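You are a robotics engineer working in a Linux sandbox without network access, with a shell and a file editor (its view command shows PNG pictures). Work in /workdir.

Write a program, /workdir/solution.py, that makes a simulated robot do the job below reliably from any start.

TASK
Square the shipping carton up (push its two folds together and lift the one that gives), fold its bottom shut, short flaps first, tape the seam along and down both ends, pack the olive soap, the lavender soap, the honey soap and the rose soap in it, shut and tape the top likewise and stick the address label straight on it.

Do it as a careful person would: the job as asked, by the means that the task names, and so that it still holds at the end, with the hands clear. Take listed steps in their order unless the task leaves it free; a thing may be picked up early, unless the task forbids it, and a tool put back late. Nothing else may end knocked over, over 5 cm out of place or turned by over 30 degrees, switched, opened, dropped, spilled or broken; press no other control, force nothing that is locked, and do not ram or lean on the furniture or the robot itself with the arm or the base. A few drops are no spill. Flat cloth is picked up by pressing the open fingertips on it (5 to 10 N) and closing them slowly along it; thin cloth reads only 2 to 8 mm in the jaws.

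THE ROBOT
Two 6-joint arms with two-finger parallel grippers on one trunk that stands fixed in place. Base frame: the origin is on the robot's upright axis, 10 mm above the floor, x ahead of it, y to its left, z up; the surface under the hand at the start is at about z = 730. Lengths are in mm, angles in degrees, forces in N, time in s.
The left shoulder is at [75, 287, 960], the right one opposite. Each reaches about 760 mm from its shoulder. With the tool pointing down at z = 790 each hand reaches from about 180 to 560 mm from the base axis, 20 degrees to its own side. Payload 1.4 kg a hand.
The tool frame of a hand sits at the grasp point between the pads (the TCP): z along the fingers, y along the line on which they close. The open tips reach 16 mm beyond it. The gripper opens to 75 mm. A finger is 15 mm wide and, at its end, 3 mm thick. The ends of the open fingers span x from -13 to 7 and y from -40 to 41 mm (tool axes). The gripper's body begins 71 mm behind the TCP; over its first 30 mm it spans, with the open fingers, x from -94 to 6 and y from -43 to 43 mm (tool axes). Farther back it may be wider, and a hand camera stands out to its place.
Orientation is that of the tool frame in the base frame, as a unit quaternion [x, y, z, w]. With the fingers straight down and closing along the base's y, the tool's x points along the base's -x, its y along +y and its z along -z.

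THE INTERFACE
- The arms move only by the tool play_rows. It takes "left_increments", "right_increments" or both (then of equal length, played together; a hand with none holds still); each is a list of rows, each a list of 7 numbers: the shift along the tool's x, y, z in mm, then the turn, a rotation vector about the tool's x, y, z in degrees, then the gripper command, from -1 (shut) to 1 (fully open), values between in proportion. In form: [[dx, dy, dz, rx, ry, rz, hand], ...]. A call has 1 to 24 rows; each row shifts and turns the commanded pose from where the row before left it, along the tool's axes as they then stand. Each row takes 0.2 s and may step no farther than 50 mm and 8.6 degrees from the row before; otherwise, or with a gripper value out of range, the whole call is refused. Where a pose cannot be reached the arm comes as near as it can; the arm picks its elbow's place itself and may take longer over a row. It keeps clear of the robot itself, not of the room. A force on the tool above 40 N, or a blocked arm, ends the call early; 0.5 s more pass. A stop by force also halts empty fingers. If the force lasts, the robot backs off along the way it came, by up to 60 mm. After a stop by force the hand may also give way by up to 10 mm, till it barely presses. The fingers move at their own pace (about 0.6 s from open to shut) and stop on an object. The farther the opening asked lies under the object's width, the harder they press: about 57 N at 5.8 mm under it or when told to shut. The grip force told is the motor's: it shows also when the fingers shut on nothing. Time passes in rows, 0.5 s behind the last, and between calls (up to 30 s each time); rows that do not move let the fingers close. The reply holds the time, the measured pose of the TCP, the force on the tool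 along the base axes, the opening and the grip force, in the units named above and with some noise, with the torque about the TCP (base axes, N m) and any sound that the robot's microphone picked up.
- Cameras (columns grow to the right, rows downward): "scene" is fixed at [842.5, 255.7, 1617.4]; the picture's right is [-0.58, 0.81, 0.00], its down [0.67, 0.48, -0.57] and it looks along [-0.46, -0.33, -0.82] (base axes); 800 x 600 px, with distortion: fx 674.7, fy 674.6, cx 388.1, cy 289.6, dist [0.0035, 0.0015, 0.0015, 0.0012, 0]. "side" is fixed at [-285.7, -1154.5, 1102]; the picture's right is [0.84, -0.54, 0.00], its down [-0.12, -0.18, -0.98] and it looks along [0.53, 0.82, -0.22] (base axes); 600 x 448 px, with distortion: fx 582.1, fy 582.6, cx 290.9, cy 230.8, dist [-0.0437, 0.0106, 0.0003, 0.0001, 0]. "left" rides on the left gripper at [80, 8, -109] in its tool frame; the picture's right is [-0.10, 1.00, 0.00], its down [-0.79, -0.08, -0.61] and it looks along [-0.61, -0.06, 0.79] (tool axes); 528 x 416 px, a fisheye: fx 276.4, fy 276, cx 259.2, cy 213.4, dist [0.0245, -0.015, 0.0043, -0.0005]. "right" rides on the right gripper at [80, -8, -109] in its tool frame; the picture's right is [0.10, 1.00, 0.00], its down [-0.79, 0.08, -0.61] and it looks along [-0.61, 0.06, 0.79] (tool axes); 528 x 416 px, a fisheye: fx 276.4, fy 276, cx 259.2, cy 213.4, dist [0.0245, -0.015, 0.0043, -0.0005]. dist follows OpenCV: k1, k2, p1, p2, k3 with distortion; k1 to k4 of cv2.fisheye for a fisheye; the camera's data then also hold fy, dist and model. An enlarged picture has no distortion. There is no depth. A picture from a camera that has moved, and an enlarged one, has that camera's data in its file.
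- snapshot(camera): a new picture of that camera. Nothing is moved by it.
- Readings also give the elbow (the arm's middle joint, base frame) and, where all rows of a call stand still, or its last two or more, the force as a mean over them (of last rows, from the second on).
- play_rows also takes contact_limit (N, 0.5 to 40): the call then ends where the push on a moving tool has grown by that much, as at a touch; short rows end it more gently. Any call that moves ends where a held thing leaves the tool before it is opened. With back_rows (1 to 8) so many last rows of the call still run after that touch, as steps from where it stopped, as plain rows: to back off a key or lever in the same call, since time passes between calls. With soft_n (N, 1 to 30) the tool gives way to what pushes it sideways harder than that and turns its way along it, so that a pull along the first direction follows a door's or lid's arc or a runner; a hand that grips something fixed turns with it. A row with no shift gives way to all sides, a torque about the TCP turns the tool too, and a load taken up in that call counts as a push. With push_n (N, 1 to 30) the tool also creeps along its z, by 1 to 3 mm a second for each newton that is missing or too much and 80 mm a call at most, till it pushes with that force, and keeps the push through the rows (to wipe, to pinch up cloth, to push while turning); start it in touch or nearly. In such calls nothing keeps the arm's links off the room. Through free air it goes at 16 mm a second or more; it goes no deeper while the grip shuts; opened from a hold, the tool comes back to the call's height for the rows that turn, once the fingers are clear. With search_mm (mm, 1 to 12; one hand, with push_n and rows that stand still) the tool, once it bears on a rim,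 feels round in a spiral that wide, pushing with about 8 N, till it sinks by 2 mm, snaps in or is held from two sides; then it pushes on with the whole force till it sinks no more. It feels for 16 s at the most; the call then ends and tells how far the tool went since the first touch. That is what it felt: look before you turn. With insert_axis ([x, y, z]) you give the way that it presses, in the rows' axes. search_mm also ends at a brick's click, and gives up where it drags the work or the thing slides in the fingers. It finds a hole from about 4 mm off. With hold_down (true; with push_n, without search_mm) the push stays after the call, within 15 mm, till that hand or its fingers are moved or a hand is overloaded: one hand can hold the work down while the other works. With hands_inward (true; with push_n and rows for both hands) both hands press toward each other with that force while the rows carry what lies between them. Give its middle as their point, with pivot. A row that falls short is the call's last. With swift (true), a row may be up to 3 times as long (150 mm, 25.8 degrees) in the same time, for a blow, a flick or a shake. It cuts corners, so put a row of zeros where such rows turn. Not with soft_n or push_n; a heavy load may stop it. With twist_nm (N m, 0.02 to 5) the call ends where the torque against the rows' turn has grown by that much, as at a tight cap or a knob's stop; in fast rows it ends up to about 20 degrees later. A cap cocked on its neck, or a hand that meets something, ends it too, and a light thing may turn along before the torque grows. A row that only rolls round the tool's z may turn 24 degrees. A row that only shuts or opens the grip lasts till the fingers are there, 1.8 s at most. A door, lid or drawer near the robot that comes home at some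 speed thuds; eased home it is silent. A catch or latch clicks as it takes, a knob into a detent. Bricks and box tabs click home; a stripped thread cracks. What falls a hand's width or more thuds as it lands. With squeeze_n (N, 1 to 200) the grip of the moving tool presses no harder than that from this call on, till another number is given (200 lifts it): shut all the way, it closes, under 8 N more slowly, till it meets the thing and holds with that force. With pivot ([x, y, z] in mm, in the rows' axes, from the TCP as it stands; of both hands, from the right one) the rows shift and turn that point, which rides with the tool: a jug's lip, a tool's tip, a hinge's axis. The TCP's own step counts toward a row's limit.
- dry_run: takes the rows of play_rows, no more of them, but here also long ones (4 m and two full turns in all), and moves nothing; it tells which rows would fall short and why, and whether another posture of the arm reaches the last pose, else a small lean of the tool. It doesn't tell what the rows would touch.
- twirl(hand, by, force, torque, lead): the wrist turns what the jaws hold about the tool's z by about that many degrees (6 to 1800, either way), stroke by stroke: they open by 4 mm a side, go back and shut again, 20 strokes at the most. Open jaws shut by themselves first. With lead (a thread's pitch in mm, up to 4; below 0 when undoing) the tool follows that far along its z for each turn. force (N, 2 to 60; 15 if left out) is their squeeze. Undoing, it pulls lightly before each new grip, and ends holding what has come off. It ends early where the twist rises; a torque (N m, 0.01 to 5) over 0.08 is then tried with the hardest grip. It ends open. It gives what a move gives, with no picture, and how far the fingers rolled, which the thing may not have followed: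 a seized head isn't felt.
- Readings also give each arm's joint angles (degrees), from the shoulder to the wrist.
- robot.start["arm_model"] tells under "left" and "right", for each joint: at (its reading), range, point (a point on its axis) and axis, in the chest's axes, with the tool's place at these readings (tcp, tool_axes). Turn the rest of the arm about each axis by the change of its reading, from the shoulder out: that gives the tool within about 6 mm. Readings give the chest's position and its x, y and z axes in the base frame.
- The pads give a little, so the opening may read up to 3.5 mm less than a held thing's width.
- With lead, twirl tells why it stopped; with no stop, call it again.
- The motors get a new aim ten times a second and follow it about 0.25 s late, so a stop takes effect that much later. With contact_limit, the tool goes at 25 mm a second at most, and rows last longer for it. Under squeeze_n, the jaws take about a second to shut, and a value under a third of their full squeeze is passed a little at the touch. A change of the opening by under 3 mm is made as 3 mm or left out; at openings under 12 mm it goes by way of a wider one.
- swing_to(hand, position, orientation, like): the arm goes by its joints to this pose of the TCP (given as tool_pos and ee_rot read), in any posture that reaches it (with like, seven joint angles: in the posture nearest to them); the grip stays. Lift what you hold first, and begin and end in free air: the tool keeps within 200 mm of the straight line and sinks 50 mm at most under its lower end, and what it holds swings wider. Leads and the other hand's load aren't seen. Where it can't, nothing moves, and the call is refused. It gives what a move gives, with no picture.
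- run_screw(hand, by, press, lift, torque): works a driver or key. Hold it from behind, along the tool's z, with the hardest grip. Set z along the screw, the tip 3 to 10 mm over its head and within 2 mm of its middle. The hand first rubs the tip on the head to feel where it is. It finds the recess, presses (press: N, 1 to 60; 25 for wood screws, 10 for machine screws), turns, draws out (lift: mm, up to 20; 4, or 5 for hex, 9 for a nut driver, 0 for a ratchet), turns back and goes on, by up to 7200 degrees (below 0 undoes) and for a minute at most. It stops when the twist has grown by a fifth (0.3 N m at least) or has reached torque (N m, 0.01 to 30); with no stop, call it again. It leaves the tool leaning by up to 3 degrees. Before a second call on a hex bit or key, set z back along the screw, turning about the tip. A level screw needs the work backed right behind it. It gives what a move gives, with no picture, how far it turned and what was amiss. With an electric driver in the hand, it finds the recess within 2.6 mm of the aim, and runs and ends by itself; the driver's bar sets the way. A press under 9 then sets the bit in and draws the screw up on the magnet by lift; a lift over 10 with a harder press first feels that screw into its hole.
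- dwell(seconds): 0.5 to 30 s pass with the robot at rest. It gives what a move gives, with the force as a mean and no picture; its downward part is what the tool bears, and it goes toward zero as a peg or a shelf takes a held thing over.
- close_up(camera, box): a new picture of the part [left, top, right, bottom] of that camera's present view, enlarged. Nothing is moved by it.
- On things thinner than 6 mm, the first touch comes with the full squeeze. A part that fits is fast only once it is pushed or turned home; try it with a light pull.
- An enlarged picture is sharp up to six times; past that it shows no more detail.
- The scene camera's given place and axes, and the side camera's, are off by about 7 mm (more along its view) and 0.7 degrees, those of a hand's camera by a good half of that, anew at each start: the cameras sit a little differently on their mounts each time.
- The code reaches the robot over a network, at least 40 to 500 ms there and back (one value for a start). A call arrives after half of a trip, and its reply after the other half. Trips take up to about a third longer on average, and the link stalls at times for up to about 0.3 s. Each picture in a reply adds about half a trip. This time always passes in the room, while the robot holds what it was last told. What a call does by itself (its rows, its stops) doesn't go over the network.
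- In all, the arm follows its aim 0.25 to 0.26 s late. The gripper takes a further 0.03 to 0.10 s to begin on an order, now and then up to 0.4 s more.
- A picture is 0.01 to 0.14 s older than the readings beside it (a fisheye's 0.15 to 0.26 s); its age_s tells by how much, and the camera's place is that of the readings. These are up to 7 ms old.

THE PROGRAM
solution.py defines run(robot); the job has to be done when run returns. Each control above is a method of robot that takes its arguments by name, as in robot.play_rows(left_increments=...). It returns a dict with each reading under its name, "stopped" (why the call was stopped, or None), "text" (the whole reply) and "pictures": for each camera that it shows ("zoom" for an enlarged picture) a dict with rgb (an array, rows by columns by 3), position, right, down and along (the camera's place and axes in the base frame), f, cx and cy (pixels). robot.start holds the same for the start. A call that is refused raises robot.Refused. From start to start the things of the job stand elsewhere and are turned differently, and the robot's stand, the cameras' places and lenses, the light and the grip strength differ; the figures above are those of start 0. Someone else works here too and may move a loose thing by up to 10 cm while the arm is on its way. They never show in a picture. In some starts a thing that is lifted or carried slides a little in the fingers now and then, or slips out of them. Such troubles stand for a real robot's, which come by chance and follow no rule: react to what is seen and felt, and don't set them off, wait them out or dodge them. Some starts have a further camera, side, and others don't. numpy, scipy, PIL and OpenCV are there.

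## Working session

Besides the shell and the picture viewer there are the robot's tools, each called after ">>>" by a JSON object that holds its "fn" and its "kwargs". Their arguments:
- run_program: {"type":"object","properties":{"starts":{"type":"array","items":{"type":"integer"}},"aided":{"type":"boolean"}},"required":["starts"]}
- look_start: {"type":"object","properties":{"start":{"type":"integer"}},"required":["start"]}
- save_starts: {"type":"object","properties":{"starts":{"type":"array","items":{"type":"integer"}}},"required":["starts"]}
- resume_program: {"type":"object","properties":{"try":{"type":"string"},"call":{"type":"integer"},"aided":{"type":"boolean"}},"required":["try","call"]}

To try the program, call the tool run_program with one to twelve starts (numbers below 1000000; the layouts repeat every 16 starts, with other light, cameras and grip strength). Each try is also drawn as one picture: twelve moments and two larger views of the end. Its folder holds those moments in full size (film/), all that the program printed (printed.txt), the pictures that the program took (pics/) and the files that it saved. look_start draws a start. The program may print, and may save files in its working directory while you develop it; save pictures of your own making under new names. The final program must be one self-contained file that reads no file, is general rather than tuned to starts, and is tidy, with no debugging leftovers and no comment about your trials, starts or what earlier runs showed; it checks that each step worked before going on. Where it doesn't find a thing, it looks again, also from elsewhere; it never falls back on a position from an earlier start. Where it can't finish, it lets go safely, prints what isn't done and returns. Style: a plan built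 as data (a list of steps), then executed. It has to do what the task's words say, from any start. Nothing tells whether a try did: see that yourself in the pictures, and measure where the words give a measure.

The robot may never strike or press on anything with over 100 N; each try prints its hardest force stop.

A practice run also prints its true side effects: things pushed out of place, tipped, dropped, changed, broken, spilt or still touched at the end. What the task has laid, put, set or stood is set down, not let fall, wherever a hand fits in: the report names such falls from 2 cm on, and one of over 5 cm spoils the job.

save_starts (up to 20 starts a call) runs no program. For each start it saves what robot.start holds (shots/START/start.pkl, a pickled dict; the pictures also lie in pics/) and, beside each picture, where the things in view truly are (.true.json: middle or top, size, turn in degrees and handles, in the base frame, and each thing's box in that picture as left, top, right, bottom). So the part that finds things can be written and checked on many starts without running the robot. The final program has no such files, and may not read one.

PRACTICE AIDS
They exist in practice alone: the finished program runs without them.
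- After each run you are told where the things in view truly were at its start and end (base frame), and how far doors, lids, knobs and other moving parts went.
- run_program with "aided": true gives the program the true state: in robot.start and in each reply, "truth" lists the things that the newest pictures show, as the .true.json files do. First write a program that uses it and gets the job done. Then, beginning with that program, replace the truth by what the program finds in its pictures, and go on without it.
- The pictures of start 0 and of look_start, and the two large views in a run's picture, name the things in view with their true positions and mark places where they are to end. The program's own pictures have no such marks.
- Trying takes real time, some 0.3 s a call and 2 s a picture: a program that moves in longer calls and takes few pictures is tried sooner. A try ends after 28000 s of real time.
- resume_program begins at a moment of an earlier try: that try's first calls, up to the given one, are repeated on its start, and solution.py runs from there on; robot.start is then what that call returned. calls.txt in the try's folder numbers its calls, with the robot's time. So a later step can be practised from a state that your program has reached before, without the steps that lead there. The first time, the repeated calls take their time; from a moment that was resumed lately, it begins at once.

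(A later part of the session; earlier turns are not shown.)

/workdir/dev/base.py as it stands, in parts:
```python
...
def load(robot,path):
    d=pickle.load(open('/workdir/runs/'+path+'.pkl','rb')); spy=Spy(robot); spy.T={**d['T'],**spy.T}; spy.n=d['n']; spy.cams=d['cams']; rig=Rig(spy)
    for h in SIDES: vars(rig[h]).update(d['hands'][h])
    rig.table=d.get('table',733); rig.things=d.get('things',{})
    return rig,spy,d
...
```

```bash
cd /workdir && cat dev/exp_close.py; echo ------; sed -n '/^def run/,$p' runs/041_start7/solution.py; echo -----; cat dev/mk.sh dev/last.sh dev/fake.py dev/u.py dev/t1.py; ls runs
```

```text
def run(robot):
    rig,spy,d=load(robot,'034_start7/set'); L,R=rig['left'],rig['right']; off=globals().get('OFFLINE')
    B=d['B']; H=166.5; A=[0,0,0,0]; F=S=low=None
    def upd(look=True):
        nonlocal B,F,S,low
        if look and not off: tr(rig,'look',()); B=box_frame(spy)
        S=rig.things['carton']=carton_solids(B,H,A); F=[flap_frame(B,k,H) for k in range(4)]; low=block(B,(-114,-79,0),(114,79,H-25))
    def go(h,P,G,*cuts):
        for a,b in zip(cuts,cuts[1:]): rig.move({h:P[a:b]},speed=40,push={h:(G[a:b],TIP)}); tr(rig,f'{b} dev {I(apply(inv(B),apply(rig[h].pose,TIP))-apply(inv(B),apply(P[b-1],TIP)))}',h)
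    upd(); h='right'; P=pick(rig,h,ramp_paths(F[0],(0,),118),S[2:])
    R.opening=0; rig.travel(h,P[0]); go(h,P,ramp_push(F[0],118,1),1,7,9,11); rig.rest(1); see(rig,'end',())
    rig.move({h:shift(0,0,70)@R.goal}); A[0]=70; upd()
    P=pick(rig,h,ramp_paths(F[2],(-15,0),118),[S[2],S[4],block(B,(60,-79,0),(114,79,H-4))])
    rig.travel(h,P[0]); go(h,P,ramp_push(F[2],118,1),1,7,9,11); rig.rest(1); see(rig,'end',()); rig.move({h:shift(0,0,70)@R.goal}); A[2]=70; upd(); keep(rig,'shorts',B=B)
    S=carton_solids(B,H,[90,-8,90,45]); W=wedge_poses(B,H,(20,25,30,35)); W=pick(rig,h,np.stack([shift(0,0,90)@W,W],1),[S[2],S[4]])
    rig.travel(h,W[0]); rig.move({h:W[1]},speed=60,push={h:(-6*Z,(-50,0,-18))}); upd(); see(rig,'wedge',h)
    h='left'; L.opening=0; P=pick(rig,h,ramp_paths(F[3],(70,85),90),[S[2],low],7); G=ramp_push(F[3],90,1.4)
    rig.travel(h,P[0]); go(h,P,G,1,7); see(rig,'near 55','right')
    rig.move({'right':W[0]},speed=80); rig.move({'right':shift(0,-120,0)@R.goal}); go(h,P,G,7,11); see(rig,'near 90',()); A=[90,0,90,90]; upd(); keep(rig,'near',B=B)
    h='right'; P=pick(rig,h,ramp_paths(F[1],(20,40),90),[low])
    rig.travel(h,P[0]); go(h,P,ramp_push(F[1],90,1.4),1,7,9,11); see(rig,'far 90','left'); A=[90]*4; upd(); keep(rig,'both',B=B)
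    h='left'; P=np.array([[B@touching(vec(-85,0,H+4+up),rotv(Y*-t)@axes(-Z,r*Y)) for up in (55,0)] for t in (30,40,50) for r in (1,-1)]); P=pick(rig,h,P,[low],o=70)
    rig.move({h:shift(0,0,60)@L.goal}); rig.swing({h:P[0]},opening=70); rig.move({h:P[1]},speed=50,push={h:(-9*Z,TIP)}); rig.move({'right':shift(0,0,60)@R.goal}); rig.move({h:P[1]},speed=50,push={h:(-18*Z,TIP)}); see(rig,'held',h); upd(); keep(rig,'held',B=B)
------
def run(robot):
    rig,spy,d=load(robot,'037_start7/held'); L,R=rig['left'],rig['right']; off=globals().get('OFFLINE')
    B=d['B']; H=166.5; top=H+4; rig.things['carton']=carton_solids(B,H,[88,53,88,53]); h='right'
    rig.move({'left':[shift(0,40,0)@L.pose,shift(0,40,130)@L.pose]})
    G=pose((383,-501,733),rotv(Z*11)); g=gun_grasp(20); R.opening=60; ro=apply(inv(g),ROLLER)
    def see(t,cam='scene'):
        rig.rest(); p=apply(R.pose,ro); show(rig,t+' roller '+I(apply(inv(B),p)-top*Z),h); spy.zoom(cam,p,300); spy.carton()
    rig.travel(h,G@shift(0,0,70)@g); rig.move({h:G@g},speed=80); rig.grip({h:0}); R.burden=(4.5*Z,apply(inv(g),(100,10,27)))
    rig.move({h:G@shift(0,0,150)@g},speed=100); R.load=np.c_[apply(inv(g),GUN_BALLS[:,:3]),GUN_BALLS[:,3]]
    Q=[B@touching(vec(-80,0,top+up),rotv(Y*-40)@axes(-Z,Y)) for up in (55,30,0)]; L.opening=64
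    rig.travel('left',Q[0]); rig.move({'left':Q[1]},speed=50); rig.move({'left':Q[2]},speed=40,push={'left':(-14*Z,TIP)}); rig.move({'left':Q[2]},speed=40,push={'left':(-22*Z,TIP)}); tr(rig,'hold '+I(apply(inv(B)@L.pose,TIP)),'left')
    at=lambda x,z,p: gun_at(B@shift(0,-4,0),x,top+z,p)@g; w=114+12.5; ex=B[:3,0]
    rig.travel(h,at(w+25,-55,-15)); rig.move({h:at(w,-55,-15)},speed=40); rig.move({h:[at(w,-55,-15),at(w,-12,-15)]},speed=40,push={h:(-4*ex,ro)})
    rig.move({h:[at(w-3,-10,-15),at(w-5,4,-10),at(110,10,0)]},speed=60)
    rig.move({h:[at(104,12.5,5),at(10,12.5,15)]},speed=50,push={h:(-6*Z,ro)}); rig.ease_off('left'); rig.move({'left':shift(0,60,80)@L.goal}); ready(rig,'left'); see('along'); 
    rig.move({h:[at(-40,12.5,35),at(-100,12.5,55)]},speed=50,push={h:(-6*Z,ro)}); see('end'); rig.things['carton']=carton_solids(B,H,[90]*4); keep(rig,'end',g=g,B=B)
    E=[at(-114,13,56),at(-w,0,58),at(-w,-55,58),at(-w,-70,30)]
    def see2(t):
        rig.rest(); p=apply(R.pose,ro); show(rig,t+' roller '+I(apply(inv(B),p)-top*Z),h)
        if not off:
            v=rig.look('left'); u=np.clip(v.project(p+Z*20),(100,75),(427,340)); spy.save(rig.look('left',(*(u-(100,75)),*(u+(100,75)))).rgb,'l'); spy.carton()
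    Q=np.array([[pose(p,A)] for p in ((430,290,1000),(400,330,980),(460,260,960)) for A in ATTITUDES[::2]]); C=Q[:,0]@L.mount; dd=apply(B,(-125,0,top-20))-C[:,:3,3]; dd/=np.linalg.norm(dd,axis=1)[:,None]
    want=C[:,:3,:3]@unit((0,-.3,1)); m=rig.room('left').ease('left',Q); i=np.where(m>15,(want*dd).sum(1),-1).argmax(); log((want*dd).sum(1)[i],I(C[i,:3,3])); L.opening=75; rig.travel('left',Q[i,0]); see2('end')
    rig.move({h:at(-104,12.5,55)},speed=80); rig.move({h:E[:2]},speed=50); rig.move({h:at(-w,-15,58)},speed=50); see2('round')
    rig.move({h:at(-w+12,-50,58)},speed=30); see2('down')
    rig.move({h:at(-w+12,-70,45)},speed=30); see2('45')
    rig.move({h:at(-w+5,-70,30)},speed=50); see2('30')
    rig.move({h:at(-w-50,-70,15)},speed=60); see2('off')
-----
#!/bin/bash
cd /workdir; cat $(LC_ALL=C ls src/*.py) dev/base.py dev/help.py "$@" > solution.py; python3 -m py_compile solution.py; cat $(LC_ALL=C ls src/*.py) > dev/lib.py
#!/bin/bash
# usage: last.sh [cols width] : prints log of last run and makes montage dev/m.png of saved pictures
cd /workdir; D=$(ls -d runs/* | sort -t/ -k2 -n | tail -1); echo $D; cut -c1-260 $D/log.txt
if [ -n "$1" ]; then python3 dev/mont.py dev/m.png $1 $2 $(ls $D/[0-9]*${3}*.png); fi
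"""offline dry run of solution.py: perfect tracking, no pictures.  usage: fake.py run/pkl"""
import os,sys,pickle; os.environ['OFFLINE']='1'; os.chdir('/tmp'); sys.path.insert(0,'/workdir')
import solution as S, numpy as np
class Fake:
    class Refused(Exception): pass
    def __init__(s,d):
        s.T={h:d['hands'][h]['aim'].copy() for h in S.SIDES}; s.w={h:d['hands'][h]['width'] for h in S.SIDES}; s.t=0; s.start=s.r()
    def r(s):
        o=dict(stopped=None,text='time_s',pictures={},time_s=s.t)
        for h in S.SIDES:
            o.update({h+'_joint angles':S.joints_told(h,S.inverse(h,s.T[h])[0]),h+'_tool_pos':s.T[h][:3,3].copy(),h+'_wrist_force':[0,0,0],h+'_moment':[0,0,0],h+'_gripper_width':s.w[h]})
        return o
    def play_rows(s,**k):
        for h in S.SIDES:
            for r in k.get(h+'_increments',[]):
                s.T[h]=s.T[h]@S.pose(r[:3],S.rotv(r[3:6])); s.w[h]=round((r[6]+1)*37.5,1); n=len(k[h+'_increments'])
        s.t+=.2*n+.5; return s.r()
    def dwell(s,seconds): s.t+=seconds; return s.r()
S.Spy.zoom=lambda *a,**k:None; S.Spy.carton=lambda *a,**k:None; S.OFFLINE=True
f=Fake(pickle.load(open('/workdir/runs/'+sys.argv[1]+'.pkl','rb'))); S.run(f); print('robot s',round(f.t))
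import sys,os; sys.path.insert(0,'/workdir/dev')
from lib import *
import pickle,glob
np.set_printoptions(precision=1,suppress=True,linewidth=200)
def views(path):
    out=[]
    for d in pickle.load(open(path,'rb')):
        v=View.__new__(View); vars(v).update(d); out.append(v)
    return out
def plan_view(v,F,xr,yr,z,res=0.5,grid=20):
    xs=np.arange(xr[0],xr[1],res); ys=np.arange(yr[1],yr[0],-res)
    G=np.stack([*np.meshgrid(xs,ys),np.full((len(ys),len(xs)),float(z))],-1)
    im=v.sample(apply(F,G))[...,::-1].copy(); o=im.copy()
    if grid:
        for x in range(int(np.ceil(xr[0]/grid))*grid,xr[1],grid):
            u=int(round((x-xr[0])/res)); cv2.line(o,(u,0),(u,9999),(0,255,0) if x else (0,255,255)); cv2.putText(im,str(x),(u+1,10),0,.33,(255,255,255))
        for y in range(int(np.ceil(yr[0]/grid))*grid,yr[1],grid):
            u=int(round((yr[1]-y)/res)); cv2.line(o,(0,u),(9999,u),(0,255,0) if y else (0,255,255)); cv2.putText(im,str(y),(1,u-1),0,.33,(255,255,255))
    return cv2.addWeighted(im,.75,o,.25,0)
def why(side,P,solids,opening=0,other=None,load=NO_LOAD):
    q,m=inverse(side,np.array(P)); print('q',q,'margin',m)
    print('solids',[Room(0,[s]).clearance(side,q,opening,load).round() for s in solids], 'other',Room(0,[],other).clearance(side,q,opening,load).round())
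import sys,time; sys.path.insert(0,'dev')
from lib import *
t=time.time()
R0=ramp_paths(np.eye(4),(-15,0,15),118); R1=ramp_paths(np.eye(4),(0,),90)
def wedges(box,rim,across):
    poses=[]
    for roll in (-12,-6,0,6,12,18,24):
        for skew in (-24,-16,-8,0,8,16):
            R=rotv(Z*skew)@rotv(X*roll)@rotv(Y*33)@down(); tip,heel=R@(-6,0,16),R@(-94,0,-52)
            poses+=[box@pose(vec(0,y,rim-2)-(*(tip+heel)[:2]/2,heel[2]),R) for y in across]
    return np.array(poses)
for H in (166.5,91):
  for yaw in (-60,-50):
    print('H',H,'yaw',yaw,' cols: k0 R, k2 R | wedge, near L, far R | wedge, far L, near R ;y=-220,-160,-100')
    for x in (380,420,460):
      row=[]
      for y in (-220,-160,-100):
        B=pose((x,y,738),rotv(Z*yaw)); S=carton_solids(B,H,[0]*4); o=[]; F=[flap_frame(B,k,H) for k in range(4)]
        o.append(Room(738,[BEAM,S[2],S[3],S[4]]).ease('right',F[0]@R0).max())
        o.append(Room(738,[BEAM,S[2],S[4],block(B,(60,-79,0),(114,79,H-4))]).ease('right',F[2]@R0).max())
        for k,s in ((3,1),(1,-1)):
            A=[90,-8,90,-8]; A[k]=45; S=carton_solids(B,H,A)
            W=wedges(B,H,s*vec(15,20,25,30,35,40)); m=Room(738,[BEAM,S[2],S[4]]).ease('right',np.stack([W,shift(0,0,80)@W],1)); o.append(m.max()); W=W[m.argmax()]
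            o.append(Room(738,[BEAM,S[5-k],block(B,(-114,-79,0),(114,79,H-25))],bulk('right',inverse('right',W)[0])).ease('left',(F[k]@shift(0,s*80,0)@R1)[:,:7]).max())
            o.append(Room(738,[BEAM,block(B,(-114,-79,0),(114,79,H-25))]).ease('right',F[4-k]@shift(0,s*50,0)@R1).max())
        row.append('{:3.0f} {:3.0f} |{:3.0f} {:3.0f} {:3.0f} |{:3.0f} {:3.0f} {:3.0f}'.format(*o))
      print(x,' || '.join(row))
002_start1
003_start1
004_start2
004_start4
005_start7
006_start7
007_start7
008_start7
009_start7
010_start7
011_start7
012_start7
013_start7
014_start7
015_start7
016_start7
017_start7
018_start7
019_start7
020_start7
021_start7
022_start7
023_start7
024_start7
025_start7
026_start7
027_start7
028_start7
029_start7
030_start7
031_start7
032_start7
033_start7
034_start7
035_start7
036_start7
037_start7
038_start7
039_start7
040_start7
041_start7
042_start7
```

View /workdir/start0/pics/000_scene.png

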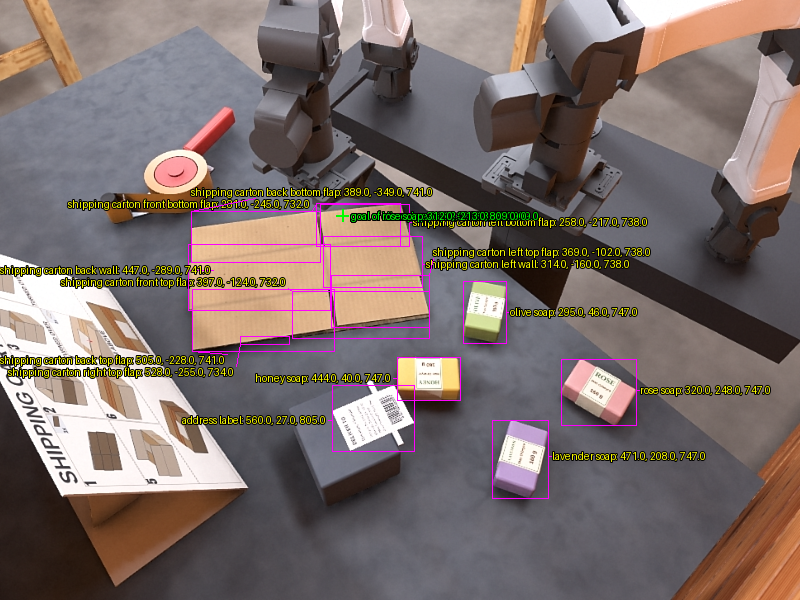

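```bash
cd /workdir && cat dev/map.py && python3 dev/map.py && python3 -c "
import cv2;print(cv2.imread('dev/m.png').shape)"; ls shots/7 shots/7/pics; python3 - <<'E'
import json,glob
for f in sorted(glob.glob('/workdir/shots/7/pics/*scene*.true.json')):
    d=json.load(open(f)); 
    for t in (d if isinstance(d,list) else d.get('things',d))[:30]: print(json.dumps(t)[:230])
E
```

```text
import sys; sys.path.insert(0,'/workdir/src')
from a_kin import *
import pickle
tiles=[]
for i in range(16):
    d=pickle.load(open(f'/workdir/shots/{i}/start.pkl','rb')); p=d['pictures']['scene']
    xs=np.arange(1000,0,-3.333); ys=np.arange(500,-833,-3.333)
    G=np.stack([*np.meshgrid(xs,ys,indexing='ij'),np.full((len(xs),len(ys)),740.)],-1)-p['position']
    z=G@p['along']; u=p['cx']+p['f']*(G@p['right'])/z; v=p['cy']+p['f']*(G@p['down'])/z
    im=cv2.remap(p['rgb'],u.astype('f'),v.astype('f'),cv2.INTER_LINEAR)[:300,:400,::-1].copy()
    for x in (200,400,600,800): cv2.line(im,(0,int((1000-x)*.3)),(400,int((1000-x)*.3)),(0,160,0))
    for y in (300,0,-300,-600): cv2.line(im,(int((500-y)*.3),0),(int((500-y)*.3),300),(0,160,0) if y else (0,255,255))
    cv2.putText(im,str(i),(5,20),0,.7,(255,255,255),2)
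    tiles.append(im)
cv2.imwrite('/workdir/dev/m.png',np.vstack([np.hstack(tiles[k:k+4]) for k in range(0,16,4)]))
(1200, 1600, 3)
shots/7:
pics
start.pkl

shots/7/pics:
000_left.json
000_left.png
000_left.true.json
000_right.json
000_right.png
000_right.true.json
000_scene.json
000_scene.png
000_scene.true.json
000_side.json
000_side.png
000_side.true.json
{"name": "shipping carton", "centre": [412.0, -76.0, 735.0], "size": [220.0, 91.0, 4.0], "yaw": -89.0, "tilt": 0, "foot_top_z": [733.0, 737.0]}
{"name": "olive soap", "centre": [323.0, 152.0, 750.0], "size": [88.0, 53.0, 33.0], "yaw": 177.0, "tilt": 0, "foot_top_z": [733.0, 766.0], "box": [226, 248, 284, 286]}
{"name": "shipping carton inside", "top": [372.0, -76.0, 812.0], "size": [208.0, 138.0], "yaw": -89.0}
{"name": "lavender soap", "centre": [348.0, 287.0, 750.0], "size": [88.0, 53.0, 33.0], "yaw": -26.0, "tilt": 0, "foot_top_z": [733.0, 766.0], "box": [240, 210, 289, 241]}
{"name": "honey soap", "centre": [444.0, 115.0, 750.0], "size": [88.0, 53.0, 33.0], "yaw": -3.0, "tilt": 0, "foot_top_z": [733.0, 766.0], "box": [303, 251, 361, 289]}
{"name": "rose soap", "centre": [493.0, 283.0, 750.0], "size": [88.0, 53.0, 33.0], "yaw": -161.0, "tilt": 0, "foot_top_z": [733.0, 766.0], "box": [313, 196, 367, 234]}
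{"name": "address label", "centre": [551.0, 151.0, 808.0], "size": [60.0, 90.0, 0.0], "yaw": -89.0, "tilt": 0, "foot_top_z": [808.0, 809.0], "box": [359, 207, 421, 233]}
{"name": "shipping carton left bottom flap", "centre": [331.0, -42.0, 742.0], "handles": [[302.0, -66.0, 743.0]], "moves": "turns", "axis": [0.02, -1.0, 0.03], "pivot": [369.0, -41.0, 742.0], "now": 0.0, "shut_open": [90.0, 0.0], 
{"name": "shipping carton front bottom flap", "centre": [328.0, -77.0, 735.0], "handles": [[298.0, -42.0, 735.0]], "moves": "turns", "axis": [-0.02, 1.0, 0.0], "pivot": [366.0, -77.0, 735.0], "now": 0.0, "shut_open": [90.0, 0.0], 
{"name": "shipping carton left wall", "centre": [411.0, -41.0, 742.0], "moves": "turns", "axis": [-1.0, -0.02, 0.0], "pivot": [412.0, -116.0, 743.0], "now": 2.0, "shut_open": [90.0, 0.0], "box": [293, 303, 372, 375]}
{"name": "shipping carton back bottom flap", "centre": [330.0, -227.0, 744.0], "handles": [[301.0, -263.0, 744.0]], "moves": "turns", "axis": [0.02, -1.0, 0.0], "pivot": [368.0, -226.0, 744.0], "now": 0.0, "shut_open": [90.0, 0.0]
{"name": "shipping carton left top flap", "centre": [491.0, -39.0, 742.0], "handles": [[521.0, -39.0, 742.0]], "moves": "turns", "axis": [-0.02, 1.0, -0.03], "pivot": [453.0, -40.0, 742.0], "now": 0.0, "shut_open": [90.0, 0.0], "b
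{"name": "label feeder", "centre": [589.0, 152.0, 771.0], "size": [120.0, 118.0, 75.0], "yaw": -89.0, "tilt": 0, "foot_top_z": [733.0, 808.0], "box": [370, 196, 457, 276]}
{"name": "shipping carton back wall", "centre": [414.0, -226.0, 744.0], "moves": "turns", "axis": [-1.0, -0.02, 0.0], "pivot": [416.0, -336.0, 742.0], "now": 178.0, "shut_open": [90.0, 0.0], "box": [309, 363, 426, 514]}
{"name": "shipping carton front top flap", "centre": [496.0, -74.0, 735.0], "handles": [[525.0, -74.0, 735.0]], "moves": "turns", "axis": [0.02, -1.0, 0.0], "pivot": [457.0, -75.0, 735.0], "now": 0.0, "shut_open": [90.0, 0.0], "bo
{"name": "shipping carton right bottom flap", "centre": [335.0, -262.0, 738.0], "handles": [[305.0, -239.0, 737.0]], "moves": "turns", "axis": [-0.02, 1.0, -0.03], "pivot": [373.0, -261.0, 738.0], "now": -0.0, "shut_open": [90.0, 
```

View /workdir/dev/m.png

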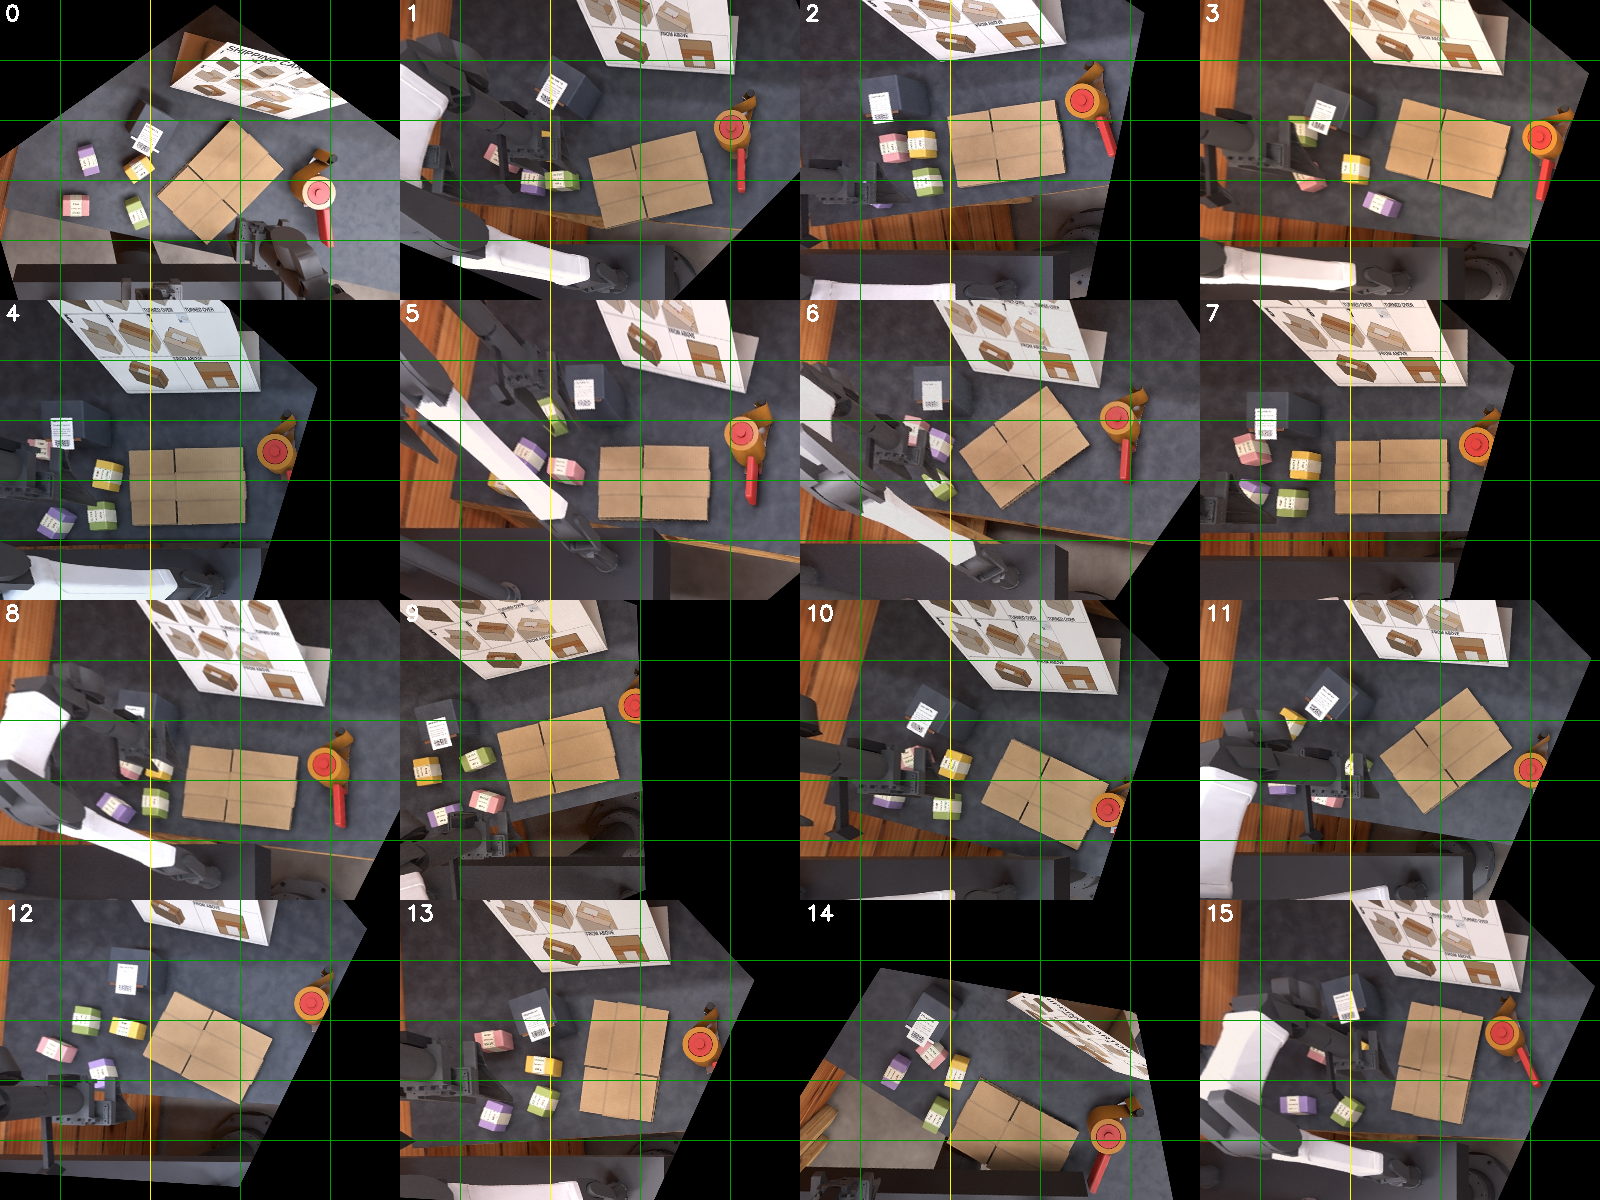

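```bash
cd /workdir && for r in 010 011 013 017 034; do echo "--- $r"; sed -n '/^def run/,$p' runs/${r}_start7/solution.py; done; cat runs/042_start7/log.txt | cut -c1-200 | tail -20; sed -n '/^def run/,$p' runs/008_start7/solution.py
```

```text
--- 010
def run(robot):
    rig,spy,d=load(robot,'008_start7/sq'); L,R=rig['left'],rig['right']; zl,zr=d['zl'],d['zr']; log(zl,zr)
    C=pose((412,-76,733),rotv(Z*-89)); u=C[:3,0]; w=C[:3,1]
    def tip(p,Rm,t): return pose(apply(C,p),Rm)@pose(-vec(*t))
    RL=axes(u*sn(28)-Z*cs(28),-u); RR=lambda t:axes(-u*sn(t)-Z*cs(t),-u)
    tl=(0,3,16); tr=(0,-39,16); mid=apply(C,(75,0,40))
    rig.move({'right':tip((266,0,zr+8),RR(20),tr)},speed=20)
    def go(f,h,x=258):
        rig.move({'left':lean('left',tip((-116,0,zl),RL,tl),u*f*.7-Z*8),'right':lean('right',tip((x,0,zr+8+h),RR(20),tr),-u*f)},speed=30); rig.rest()
        show(rig,f'f{f}h{h}'); log('   ',I(apply(inv(C)@L.pose,tl)),I(apply(inv(C)@R.pose,tr)))
        spy.zoom('side',mid,450); spy.carton(); return spy.T['left wall']['now']
    for f,h in [(0,0),(4,0),(8,0),(8,10),(8,25),(14,25),(20,25),(26,25),(30,25)]:
        if go(f,h)>5: break
--- 011
def run(robot):
    rig,spy,d=load(robot,'008_start7/sq'); L,R=rig['left'],rig['right']; zl,zr=d['zl'],d['zr']
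    C=pose((412,-76,733),rotv(Z*-89)); u=C[:3,0]; w=C[:3,1]
    def tip(p,Rm,t): return pose(apply(C,p),Rm)@pose(-vec(*t))
    RL=axes(u*sn(28)-Z*cs(28),-u); RR=lambda t:axes(-u*sn(t)-Z*cs(t),-u)
    tl=(0,3,16); tr=(0,-39,16); mid=apply(C,(75,0,70))
    rig.move({'right':tip((266,0,zr+8),RR(20),tr)},speed=20)
    def go(f,a,r=150,pic=True,t=20):
        rig.move({'left':lean('left',tip((-116,0,zl),RL,tl),u*f*.7-Z*6),'right':lean('right',tip((100+r*cs(a),0,zr+3+r*sn(a)),RR(t),tr),-u*f)},speed=50); rig.rest()
        if pic:
            show(rig,f'f{f}a{a}r{r}','right'); spy.zoom('side',mid,520); spy.carton(I(apply(inv(C)@R.pose,tr)))
    go(2,2,pic=0); go(10,2,pic=0); go(10,10,pic=0); go(16,12); go(8,20); go(4,35); go(2,50); go(2,70); go(2,90); go(2,97); go(1,80); go(0,65); go(0,50); go(0,50,190)
    for k in range(2): rig.rest(15); spy.zoom('side',mid,520); spy.carton()
    keep(rig,'open')
--- 013
def run(robot):
    rig,spy,d=load(robot,'011_start7/open'); L,R=rig['left'],rig['right']
    C=pose((407,-65,733),rotv(Z*-87)); u=C[:3,0]; w=C[:3,1]
    def tip(p,Rm,t): return pose(apply(C,p),Rm)@pose(-vec(*t))
    RL=axes(w*sn(35)-Z*cs(35)+u*.2,w); RR=lambda t:axes(-u*sn(t)-Z*cs(t),-u)
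    tl=(0,0,16); tr=(0,-39,16); mid=apply(C,(25,0,70))
    rig.move({'left':shift(0,10,150)@L.goal})
    rig.swing({'left':tip((-100,-150,150),RL,tl)})
    rig.move({'left':[tip((0,-150,40),RL,tl),tip((0,-112,15),RL,tl)]})
    rig.move({'left':lean('left',tip((0,-112,4),RL,tl),-Z*10)},speed=30)
    def go(f,a,r=150,pic=True,t=20):
        rig.move({'right':lean('right',tip((110+r*cs(a),0,6+r*sn(a)),RR(t),tr),-u*f)},speed=70); rig.rest()
        if pic:
            show(rig,f'f{f}a{a}r{r}','right'); spy.zoom('side',mid,520); spy.carton(I(apply(inv(C)@R.pose,tr)))
    now=48
    for A in (75,90,105,120,135,145):
        go(0,now-10,185,pic=0); go(0,now-8,150,pic=0)
        rig.move({'right':[lean('right',tip((112+150*cs(a),0,4+150*sn(a)),RR(20),tr),-u*2) for a in np.linspace(now,A,8)]},speed=80); rig.rest()
        show(rig,f'A{A}','right'); spy.zoom('side',mid,520); spy.carton('at')
        rig.move({'right':tip((112+150*cs(A),0,200),RR(20),tr)}); rig.rest(); spy.zoom('side',mid,520); spy.carton('free'); now=spy.T['left wall']['now']
        if now>84: break
    rig.rest(25);  spy.zoom('side',mid,520); spy.carton()
    keep(rig,'open')
--- 017
def run(robot):
    rig,spy,d=load(robot,'013_start7/open'); L,R=rig['left'],rig['right']
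    C=pose((410,-70,733),rotv(Z*-87)); u=C[:3,0]; w=C[:3,1]; mid=apply(C,(0,0,140))
    def see(t,h='left'): rig.rest(); show(rig,t,h); spy.zoom('side',mid,600); spy.carton()
    rig.move({'left':[shift(-30,0,40)@L.goal,shift(-50,0,150)@L.goal],'right':shift(0,-250,30)@R.goal})
    G=lambda t:axes(w*sn(t)-Z*cs(t),w)
    edge=lambda a,dy=0:apply(C,(0,121+dy-242*cs(a)+156*sn(a),242*sn(a)+156*cs(a)))
    L.opening=45
    log(inverse('left',tip(edge(0),G(65),(-8,0,40))),inverse('left',tip(edge(90,-200),G(0),(-8,0,-10))))
    rig.swing({'left':tip(edge(0),G(65),(-8,0,40))}); see('pre')
    rig.move({'left':tip(edge(0),G(65),(-8,-12,-12))},speed=60); see('in')
    rig.move({'left':tip(edge(10),G(65),(-8,-20,-12))},speed=60); see('hook')
    for o in (30,15,0):
        L.opening=o; rig.move({'left':tip(edge(20-o/4.5),G(65),(-8,-max(0,o/2-2),-12))},speed=60)
    see('shut')
    for A in ([30,40,50,60],[70,80,90]):
        rig.move({'left':[tip(edge(a,-200*(a-20)/70),G(90-a),(-8,0,-12)) for a in A]},speed=100); see('a')
    keep(rig,'held')
    rig.grip({'left':30}); rig.move({'left':shift(0,0,45)@L.goal}); see('free')
    keep(rig,'up')
--- 034
def run(robot):
    rig,spy,d=load(robot,'017_start7/up'); L,R=rig['left'],rig['right']; true_things(rig); off=globals().get('OFFLINE')
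    B=pose((393,-60,733),rotv(Z*-84)); H=166.5; A=[0,0,0,0]; prod=lambda *a:list(itertools.product(*a))
    def upd(): rig.things['carton']=carton_solids(B,H,A)
    upd(); rig.grip({'left':0}); rig.move({'left':shift(-20,0,0)@L.pose},speed=60); B=shift(-20,0,0)@B; unpinch(rig,'left'); tr(rig,'free','left')
    if not off: B=box_frame(spy)
    upd(); ready(rig,'left'); B1=pose((430,-150,733),rotv(Z*-80)); h='right'
    F=flap_frame(B1,0,H); P=bend_path(F,1,15,-15,0,52); M=B@inv(B1)
    R.opening=46; rig.travel(h,M@P[0]); rig.move({h:M@P[1]},speed=80); rig.grip({h:0}); rig.move({h:P[1]},speed=70); unpinch(rig,h); B=B1; upd(); ready(rig,h); tr(rig,'set')
    if not off: B=box_frame(spy)
    upd(); keep(rig,'set',B=B); F=[flap_frame(B,k,H) for k in range(4)]; low=block(B,(-114,-79,0),(114,79,H-25))
    S=carton_solids(B,H,A); P=pick(rig,h,ramp_paths(F[0],(-20,0,20),118),S[2:])
    R.opening=0; rig.travel(h,P[0]); rig.move({h:P[1:4]},speed=40); see(rig,'k0 30',h); rig.move({h:P[4:7]},speed=40); tr(rig,'65',h); rig.move({h:P[7:]},speed=40); rig.rest(1.5); tr(rig,'120',h)
    rig.move({h:shift(0,0,70)@R.goal}); A[0]=70; upd()
    S=carton_solids(B,H,A); P=pick(rig,h,ramp_paths(F[2],(-40,-20,0,20),112),[S[2],S[4],block(B,(60,-79,0),(114,79,H-4))])
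    rig.travel(h,P[0]); rig.move({h:P[1:4]},speed=40); see(rig,'k2 30',h); rig.move({h:P[4:]},speed=40); rig.rest(1.5); tr(rig,'120',h); rig.move({h:shift(0,0,70)@R.goal}); A[2]=70; upd()
    S=carton_solids(B,H,[90,-8,90,45]); W=wedge_poses(B,H,(20,25,30,35)); W=pick(rig,h,np.stack([shift(0,0,90)@W,W],1),[S[2],S[4]])
    rig.travel(h,W[0]); rig.move({h:W[1]},speed=60); see(rig,'wedge',h); keep(rig,'wedge',B=B)
    h='left'; L.opening=0; P=pick(rig,h,ramp_paths(F[3],(70,85),90),[S[2],low],6)
    rig.travel(h,P[0]); rig.move({h:P[1:4]},speed=40); see(rig,'near 30'); rig.move({h:P[4:6]},speed=40); tr(rig,'near 50')
    rig.move({'right':W[0]},speed=80); tr(rig,'out'); rig.move({'right':shift(0,-120,0)@R.goal}); rig.move({h:P[6:]},speed=40); see(rig,'near 90',h); A=[90,0,90,90]; upd(); keep(rig,'near',B=B)
    h='right'; P=pick(rig,h,ramp_paths(F[1],(40,60),90),[low])
    rig.travel(h,P[0]); rig.move({h:P[1:]},speed=40); see(rig,'far 90'); A=[90]*4; upd(); keep(rig,'both',B=B)
def run(robot):
    rig,spy,d=load(robot,'005_start7/cal'); L,R=rig['left'],rig['right']
    L.offsets=vec(-1.4,-1.09,-.65,-.64,.23,-.71); L.mount_error=pose((1.89,3.6,-1.24),rotv((-.06,.14,-.05)))
    R.offsets=vec(-1.31,-1.17,-.08,2.49,-.07,1.17); R.mount_error=pose((-.52,-.17,4.32),rotv((-.28,.4,.41)))
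    C=pose((412,-76,733),rotv(Z*-89)); u=C[:3,0]; w=C[:3,1]
    def tip(p,Rm,t): return pose(apply(C,p),Rm)@pose(-vec(*t))
    RL=axes(u*sn(28)-Z*cs(28),-u); RR=lambda t:axes(-u*sn(t)-Z*cs(t),-u)
    L.opening=0
    tl=(0,3,16); tr=(0,-39,16)
    rig.swing({'left':tip((-120,0,90),RL,tl),'right':tip((270,0,60),RR(20),tr)})
    rig.move({'left':tip((-120,0,20),RL,tl),'right':tip((270,0,20),RR(20),tr)})
    rig.move({'left':tip((-120,0,-15),RL,tl)},contact_limit=4,speed=20); zl=apply(inv(C)@L.pose,tl); log(zl)
    rig.move({'right':tip((270,0,-15),RR(20),tr)},contact_limit=4,speed=20); zr=apply(inv(C)@R.pose,tr); log(zr)
    zl=zl[2]+1; zr=zr[2]+1
    rig.move({'left':tip((-116,0,zl),RL,tl),'right':tip((266,0,zr),RR(20),tr)},speed=20)
    keep(rig,'sq',zl=zl,zr=zr)
    mid=apply(C,(75,0,60))
    for x in [260,255,250]:
        rig.move({'right':tip((x,0,zr),RR(20),tr)},speed=20); show(rig,f'x{x}'); spy.zoom('side',mid,550); spy.carton()
    for a,r in [(5,140),(12,138),(25,135),(45,132),(70,130),(90,130),(105,130),(90,130),(70,140),(60,190)]:
        rig.move({'right':tip((110+r*cs(a),0,zr+r*sn(a)),RR(min(45,20+a/2)),tr)},speed=50); show(rig,f'a{a}'); spy.zoom('side',mid,550); spy.carton()
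    rig.rest(10); spy.zoom('side',mid,550); spy.carton()
```

```bash
cd /workdir && df -h . | tail -1; du -sh runs; python3 - <<'E'
import pickle,json
d=pickle.load(open('/workdir/runs/037_start7/held.pkl','rb'))
for n,t in d['T'].items(): print(n, json.dumps({k:v for k,v in t.items() if k not in('name','box','shut_open','moves','n')})[:210])
E
```

```text
/dev/vda        252G  2.3G   79G   3% /
786M	runs
front wall {"centre": [347.0, -153.0, 855.0], "size": [220.0, 91.0, 4.0], "yaw": -77.0, "tilt": 90, "foot_top_z": [809.0, 900.0]}
olive soap {"centre": [323.0, 152.0, 750.0], "size": [88.0, 53.0, 33.0], "yaw": 177.0, "tilt": 0, "foot_top_z": [733.0, 766.0]}
inside {"top": [422.0, -136.0, 894.0], "size": [208.0, 138.0], "yaw": -77.0}
lavender soap {"centre": [348.0, 287.0, 750.0], "size": [88.0, 53.0, 33.0], "yaw": -26.0, "tilt": 0, "foot_top_z": [733.0, 766.0]}
honey soap {"centre": [444.0, 115.0, 750.0], "size": [88.0, 53.0, 33.0], "yaw": -3.0, "tilt": 0, "foot_top_z": [733.0, 766.0]}
rose soap {"centre": [493.0, 283.0, 750.0], "size": [88.0, 53.0, 33.0], "yaw": -161.0, "tilt": 0, "foot_top_z": [733.0, 766.0]}
address label {"centre": [551.0, 151.0, 808.0], "size": [60.0, 90.0, 0.0], "yaw": -89.0, "tilt": 0, "foot_top_z": [807.0, 809.0]}
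left bottom flap {"centre": [405.0, -65.0, 898.0], "handles": [[435.0, -89.0, 899.0]], "axis": [0.98, 0.22, 0.0], "pivot": [397.0, -28.0, 897.0], "now": 87.7}
front bottom flap {"centre": [377.0, -146.0, 924.0], "handles": [[392.0, -106.0, 941.0]], "axis": [-0.23, 0.97, 0.0], "pivot": [347.0, -153.0, 901.0], "now": 52.9}
left wall {"centre": [397.0, -28.0, 855.0], "axis": [0.0, 0.0, 1.0], "pivot": [470.0, -13.0, 855.0], "now": 89.3}
back bottom flap {"centre": [468.0, -126.0, 924.0], "handles": [[453.0, -167.0, 942.0]], "axis": [0.23, -0.97, 0.0], "pivot": [497.0, -119.0, 901.0], "now": 52.8}
left top flap {"centre": [397.0, -28.0, 775.0], "handles": [[397.0, -29.0, 745.0]], "axis": [-0.98, -0.22, 0.0], "pivot": [397.0, -28.0, 813.0], "now": 1.2}
label feeder {"centre": [589.0, 152.0, 771.0], "size": [120.0, 118.0, 75.0], "yaw": -89.0, "tilt": 0, "foot_top_z": [733.0, 808.0]}
back wall {"centre": [497.0, -119.0, 855.0], "axis": [0.0, 0.0, 1.0], "pivot": [521.0, -227.0, 855.0], "now": 90.7}
front top flap {"centre": [348.0, -153.0, 771.0], "handles": [[349.0, -153.0, 741.0]], "axis": [0.23, -0.97, 0.0], "pivot": [347.0, -153.0, 809.0], "now": 1.2}
right bottom flap {"centre": [440.0, -208.0, 898.0], "handles": [[410.0, -184.0, 899.0]], "axis": [-0.98, -0.22, 0.0], "pivot": [448.0, -245.0, 897.0], "now": 87.7}
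right wall {"centre": [448.0, -245.0, 855.0], "axis": [0.0, 0.0, 1.0], "pivot": [375.0, -260.0, 855.0], "now": 89.3}
right top flap {"centre": [450.0, -242.0, 775.0], "handles": [[450.0, -242.0, 745.0]], "axis": [0.98, 0.21, 0.0], "pivot": [450.0, -242.0, 813.0], "now": 0.0}
back top flap {"centre": [499.0, -109.0, 771.0], "handles": [[496.0, -110.0, 741.0]], "axis": [-0.25, 0.97, 0.0], "pivot": [502.0, -109.0, 809.0], "now": 5.0}
red tape gun {"centre": [472.0, -466.0, 762.0], "size": [307.0, 125.0, 58.0], "yaw": 11.0, "tilt": 0, "foot_top_z": [733.0, 791.0], "handles": [[383.0, -501.0, 762.0]]}
carton leaflet {"centre": [812.0, -175.0, 866.0], "size": [420.0, 193.0, 265.0], "yaw": -89.0, "tilt": 0, "foot_top_z": [733.0, 999.0]}
```

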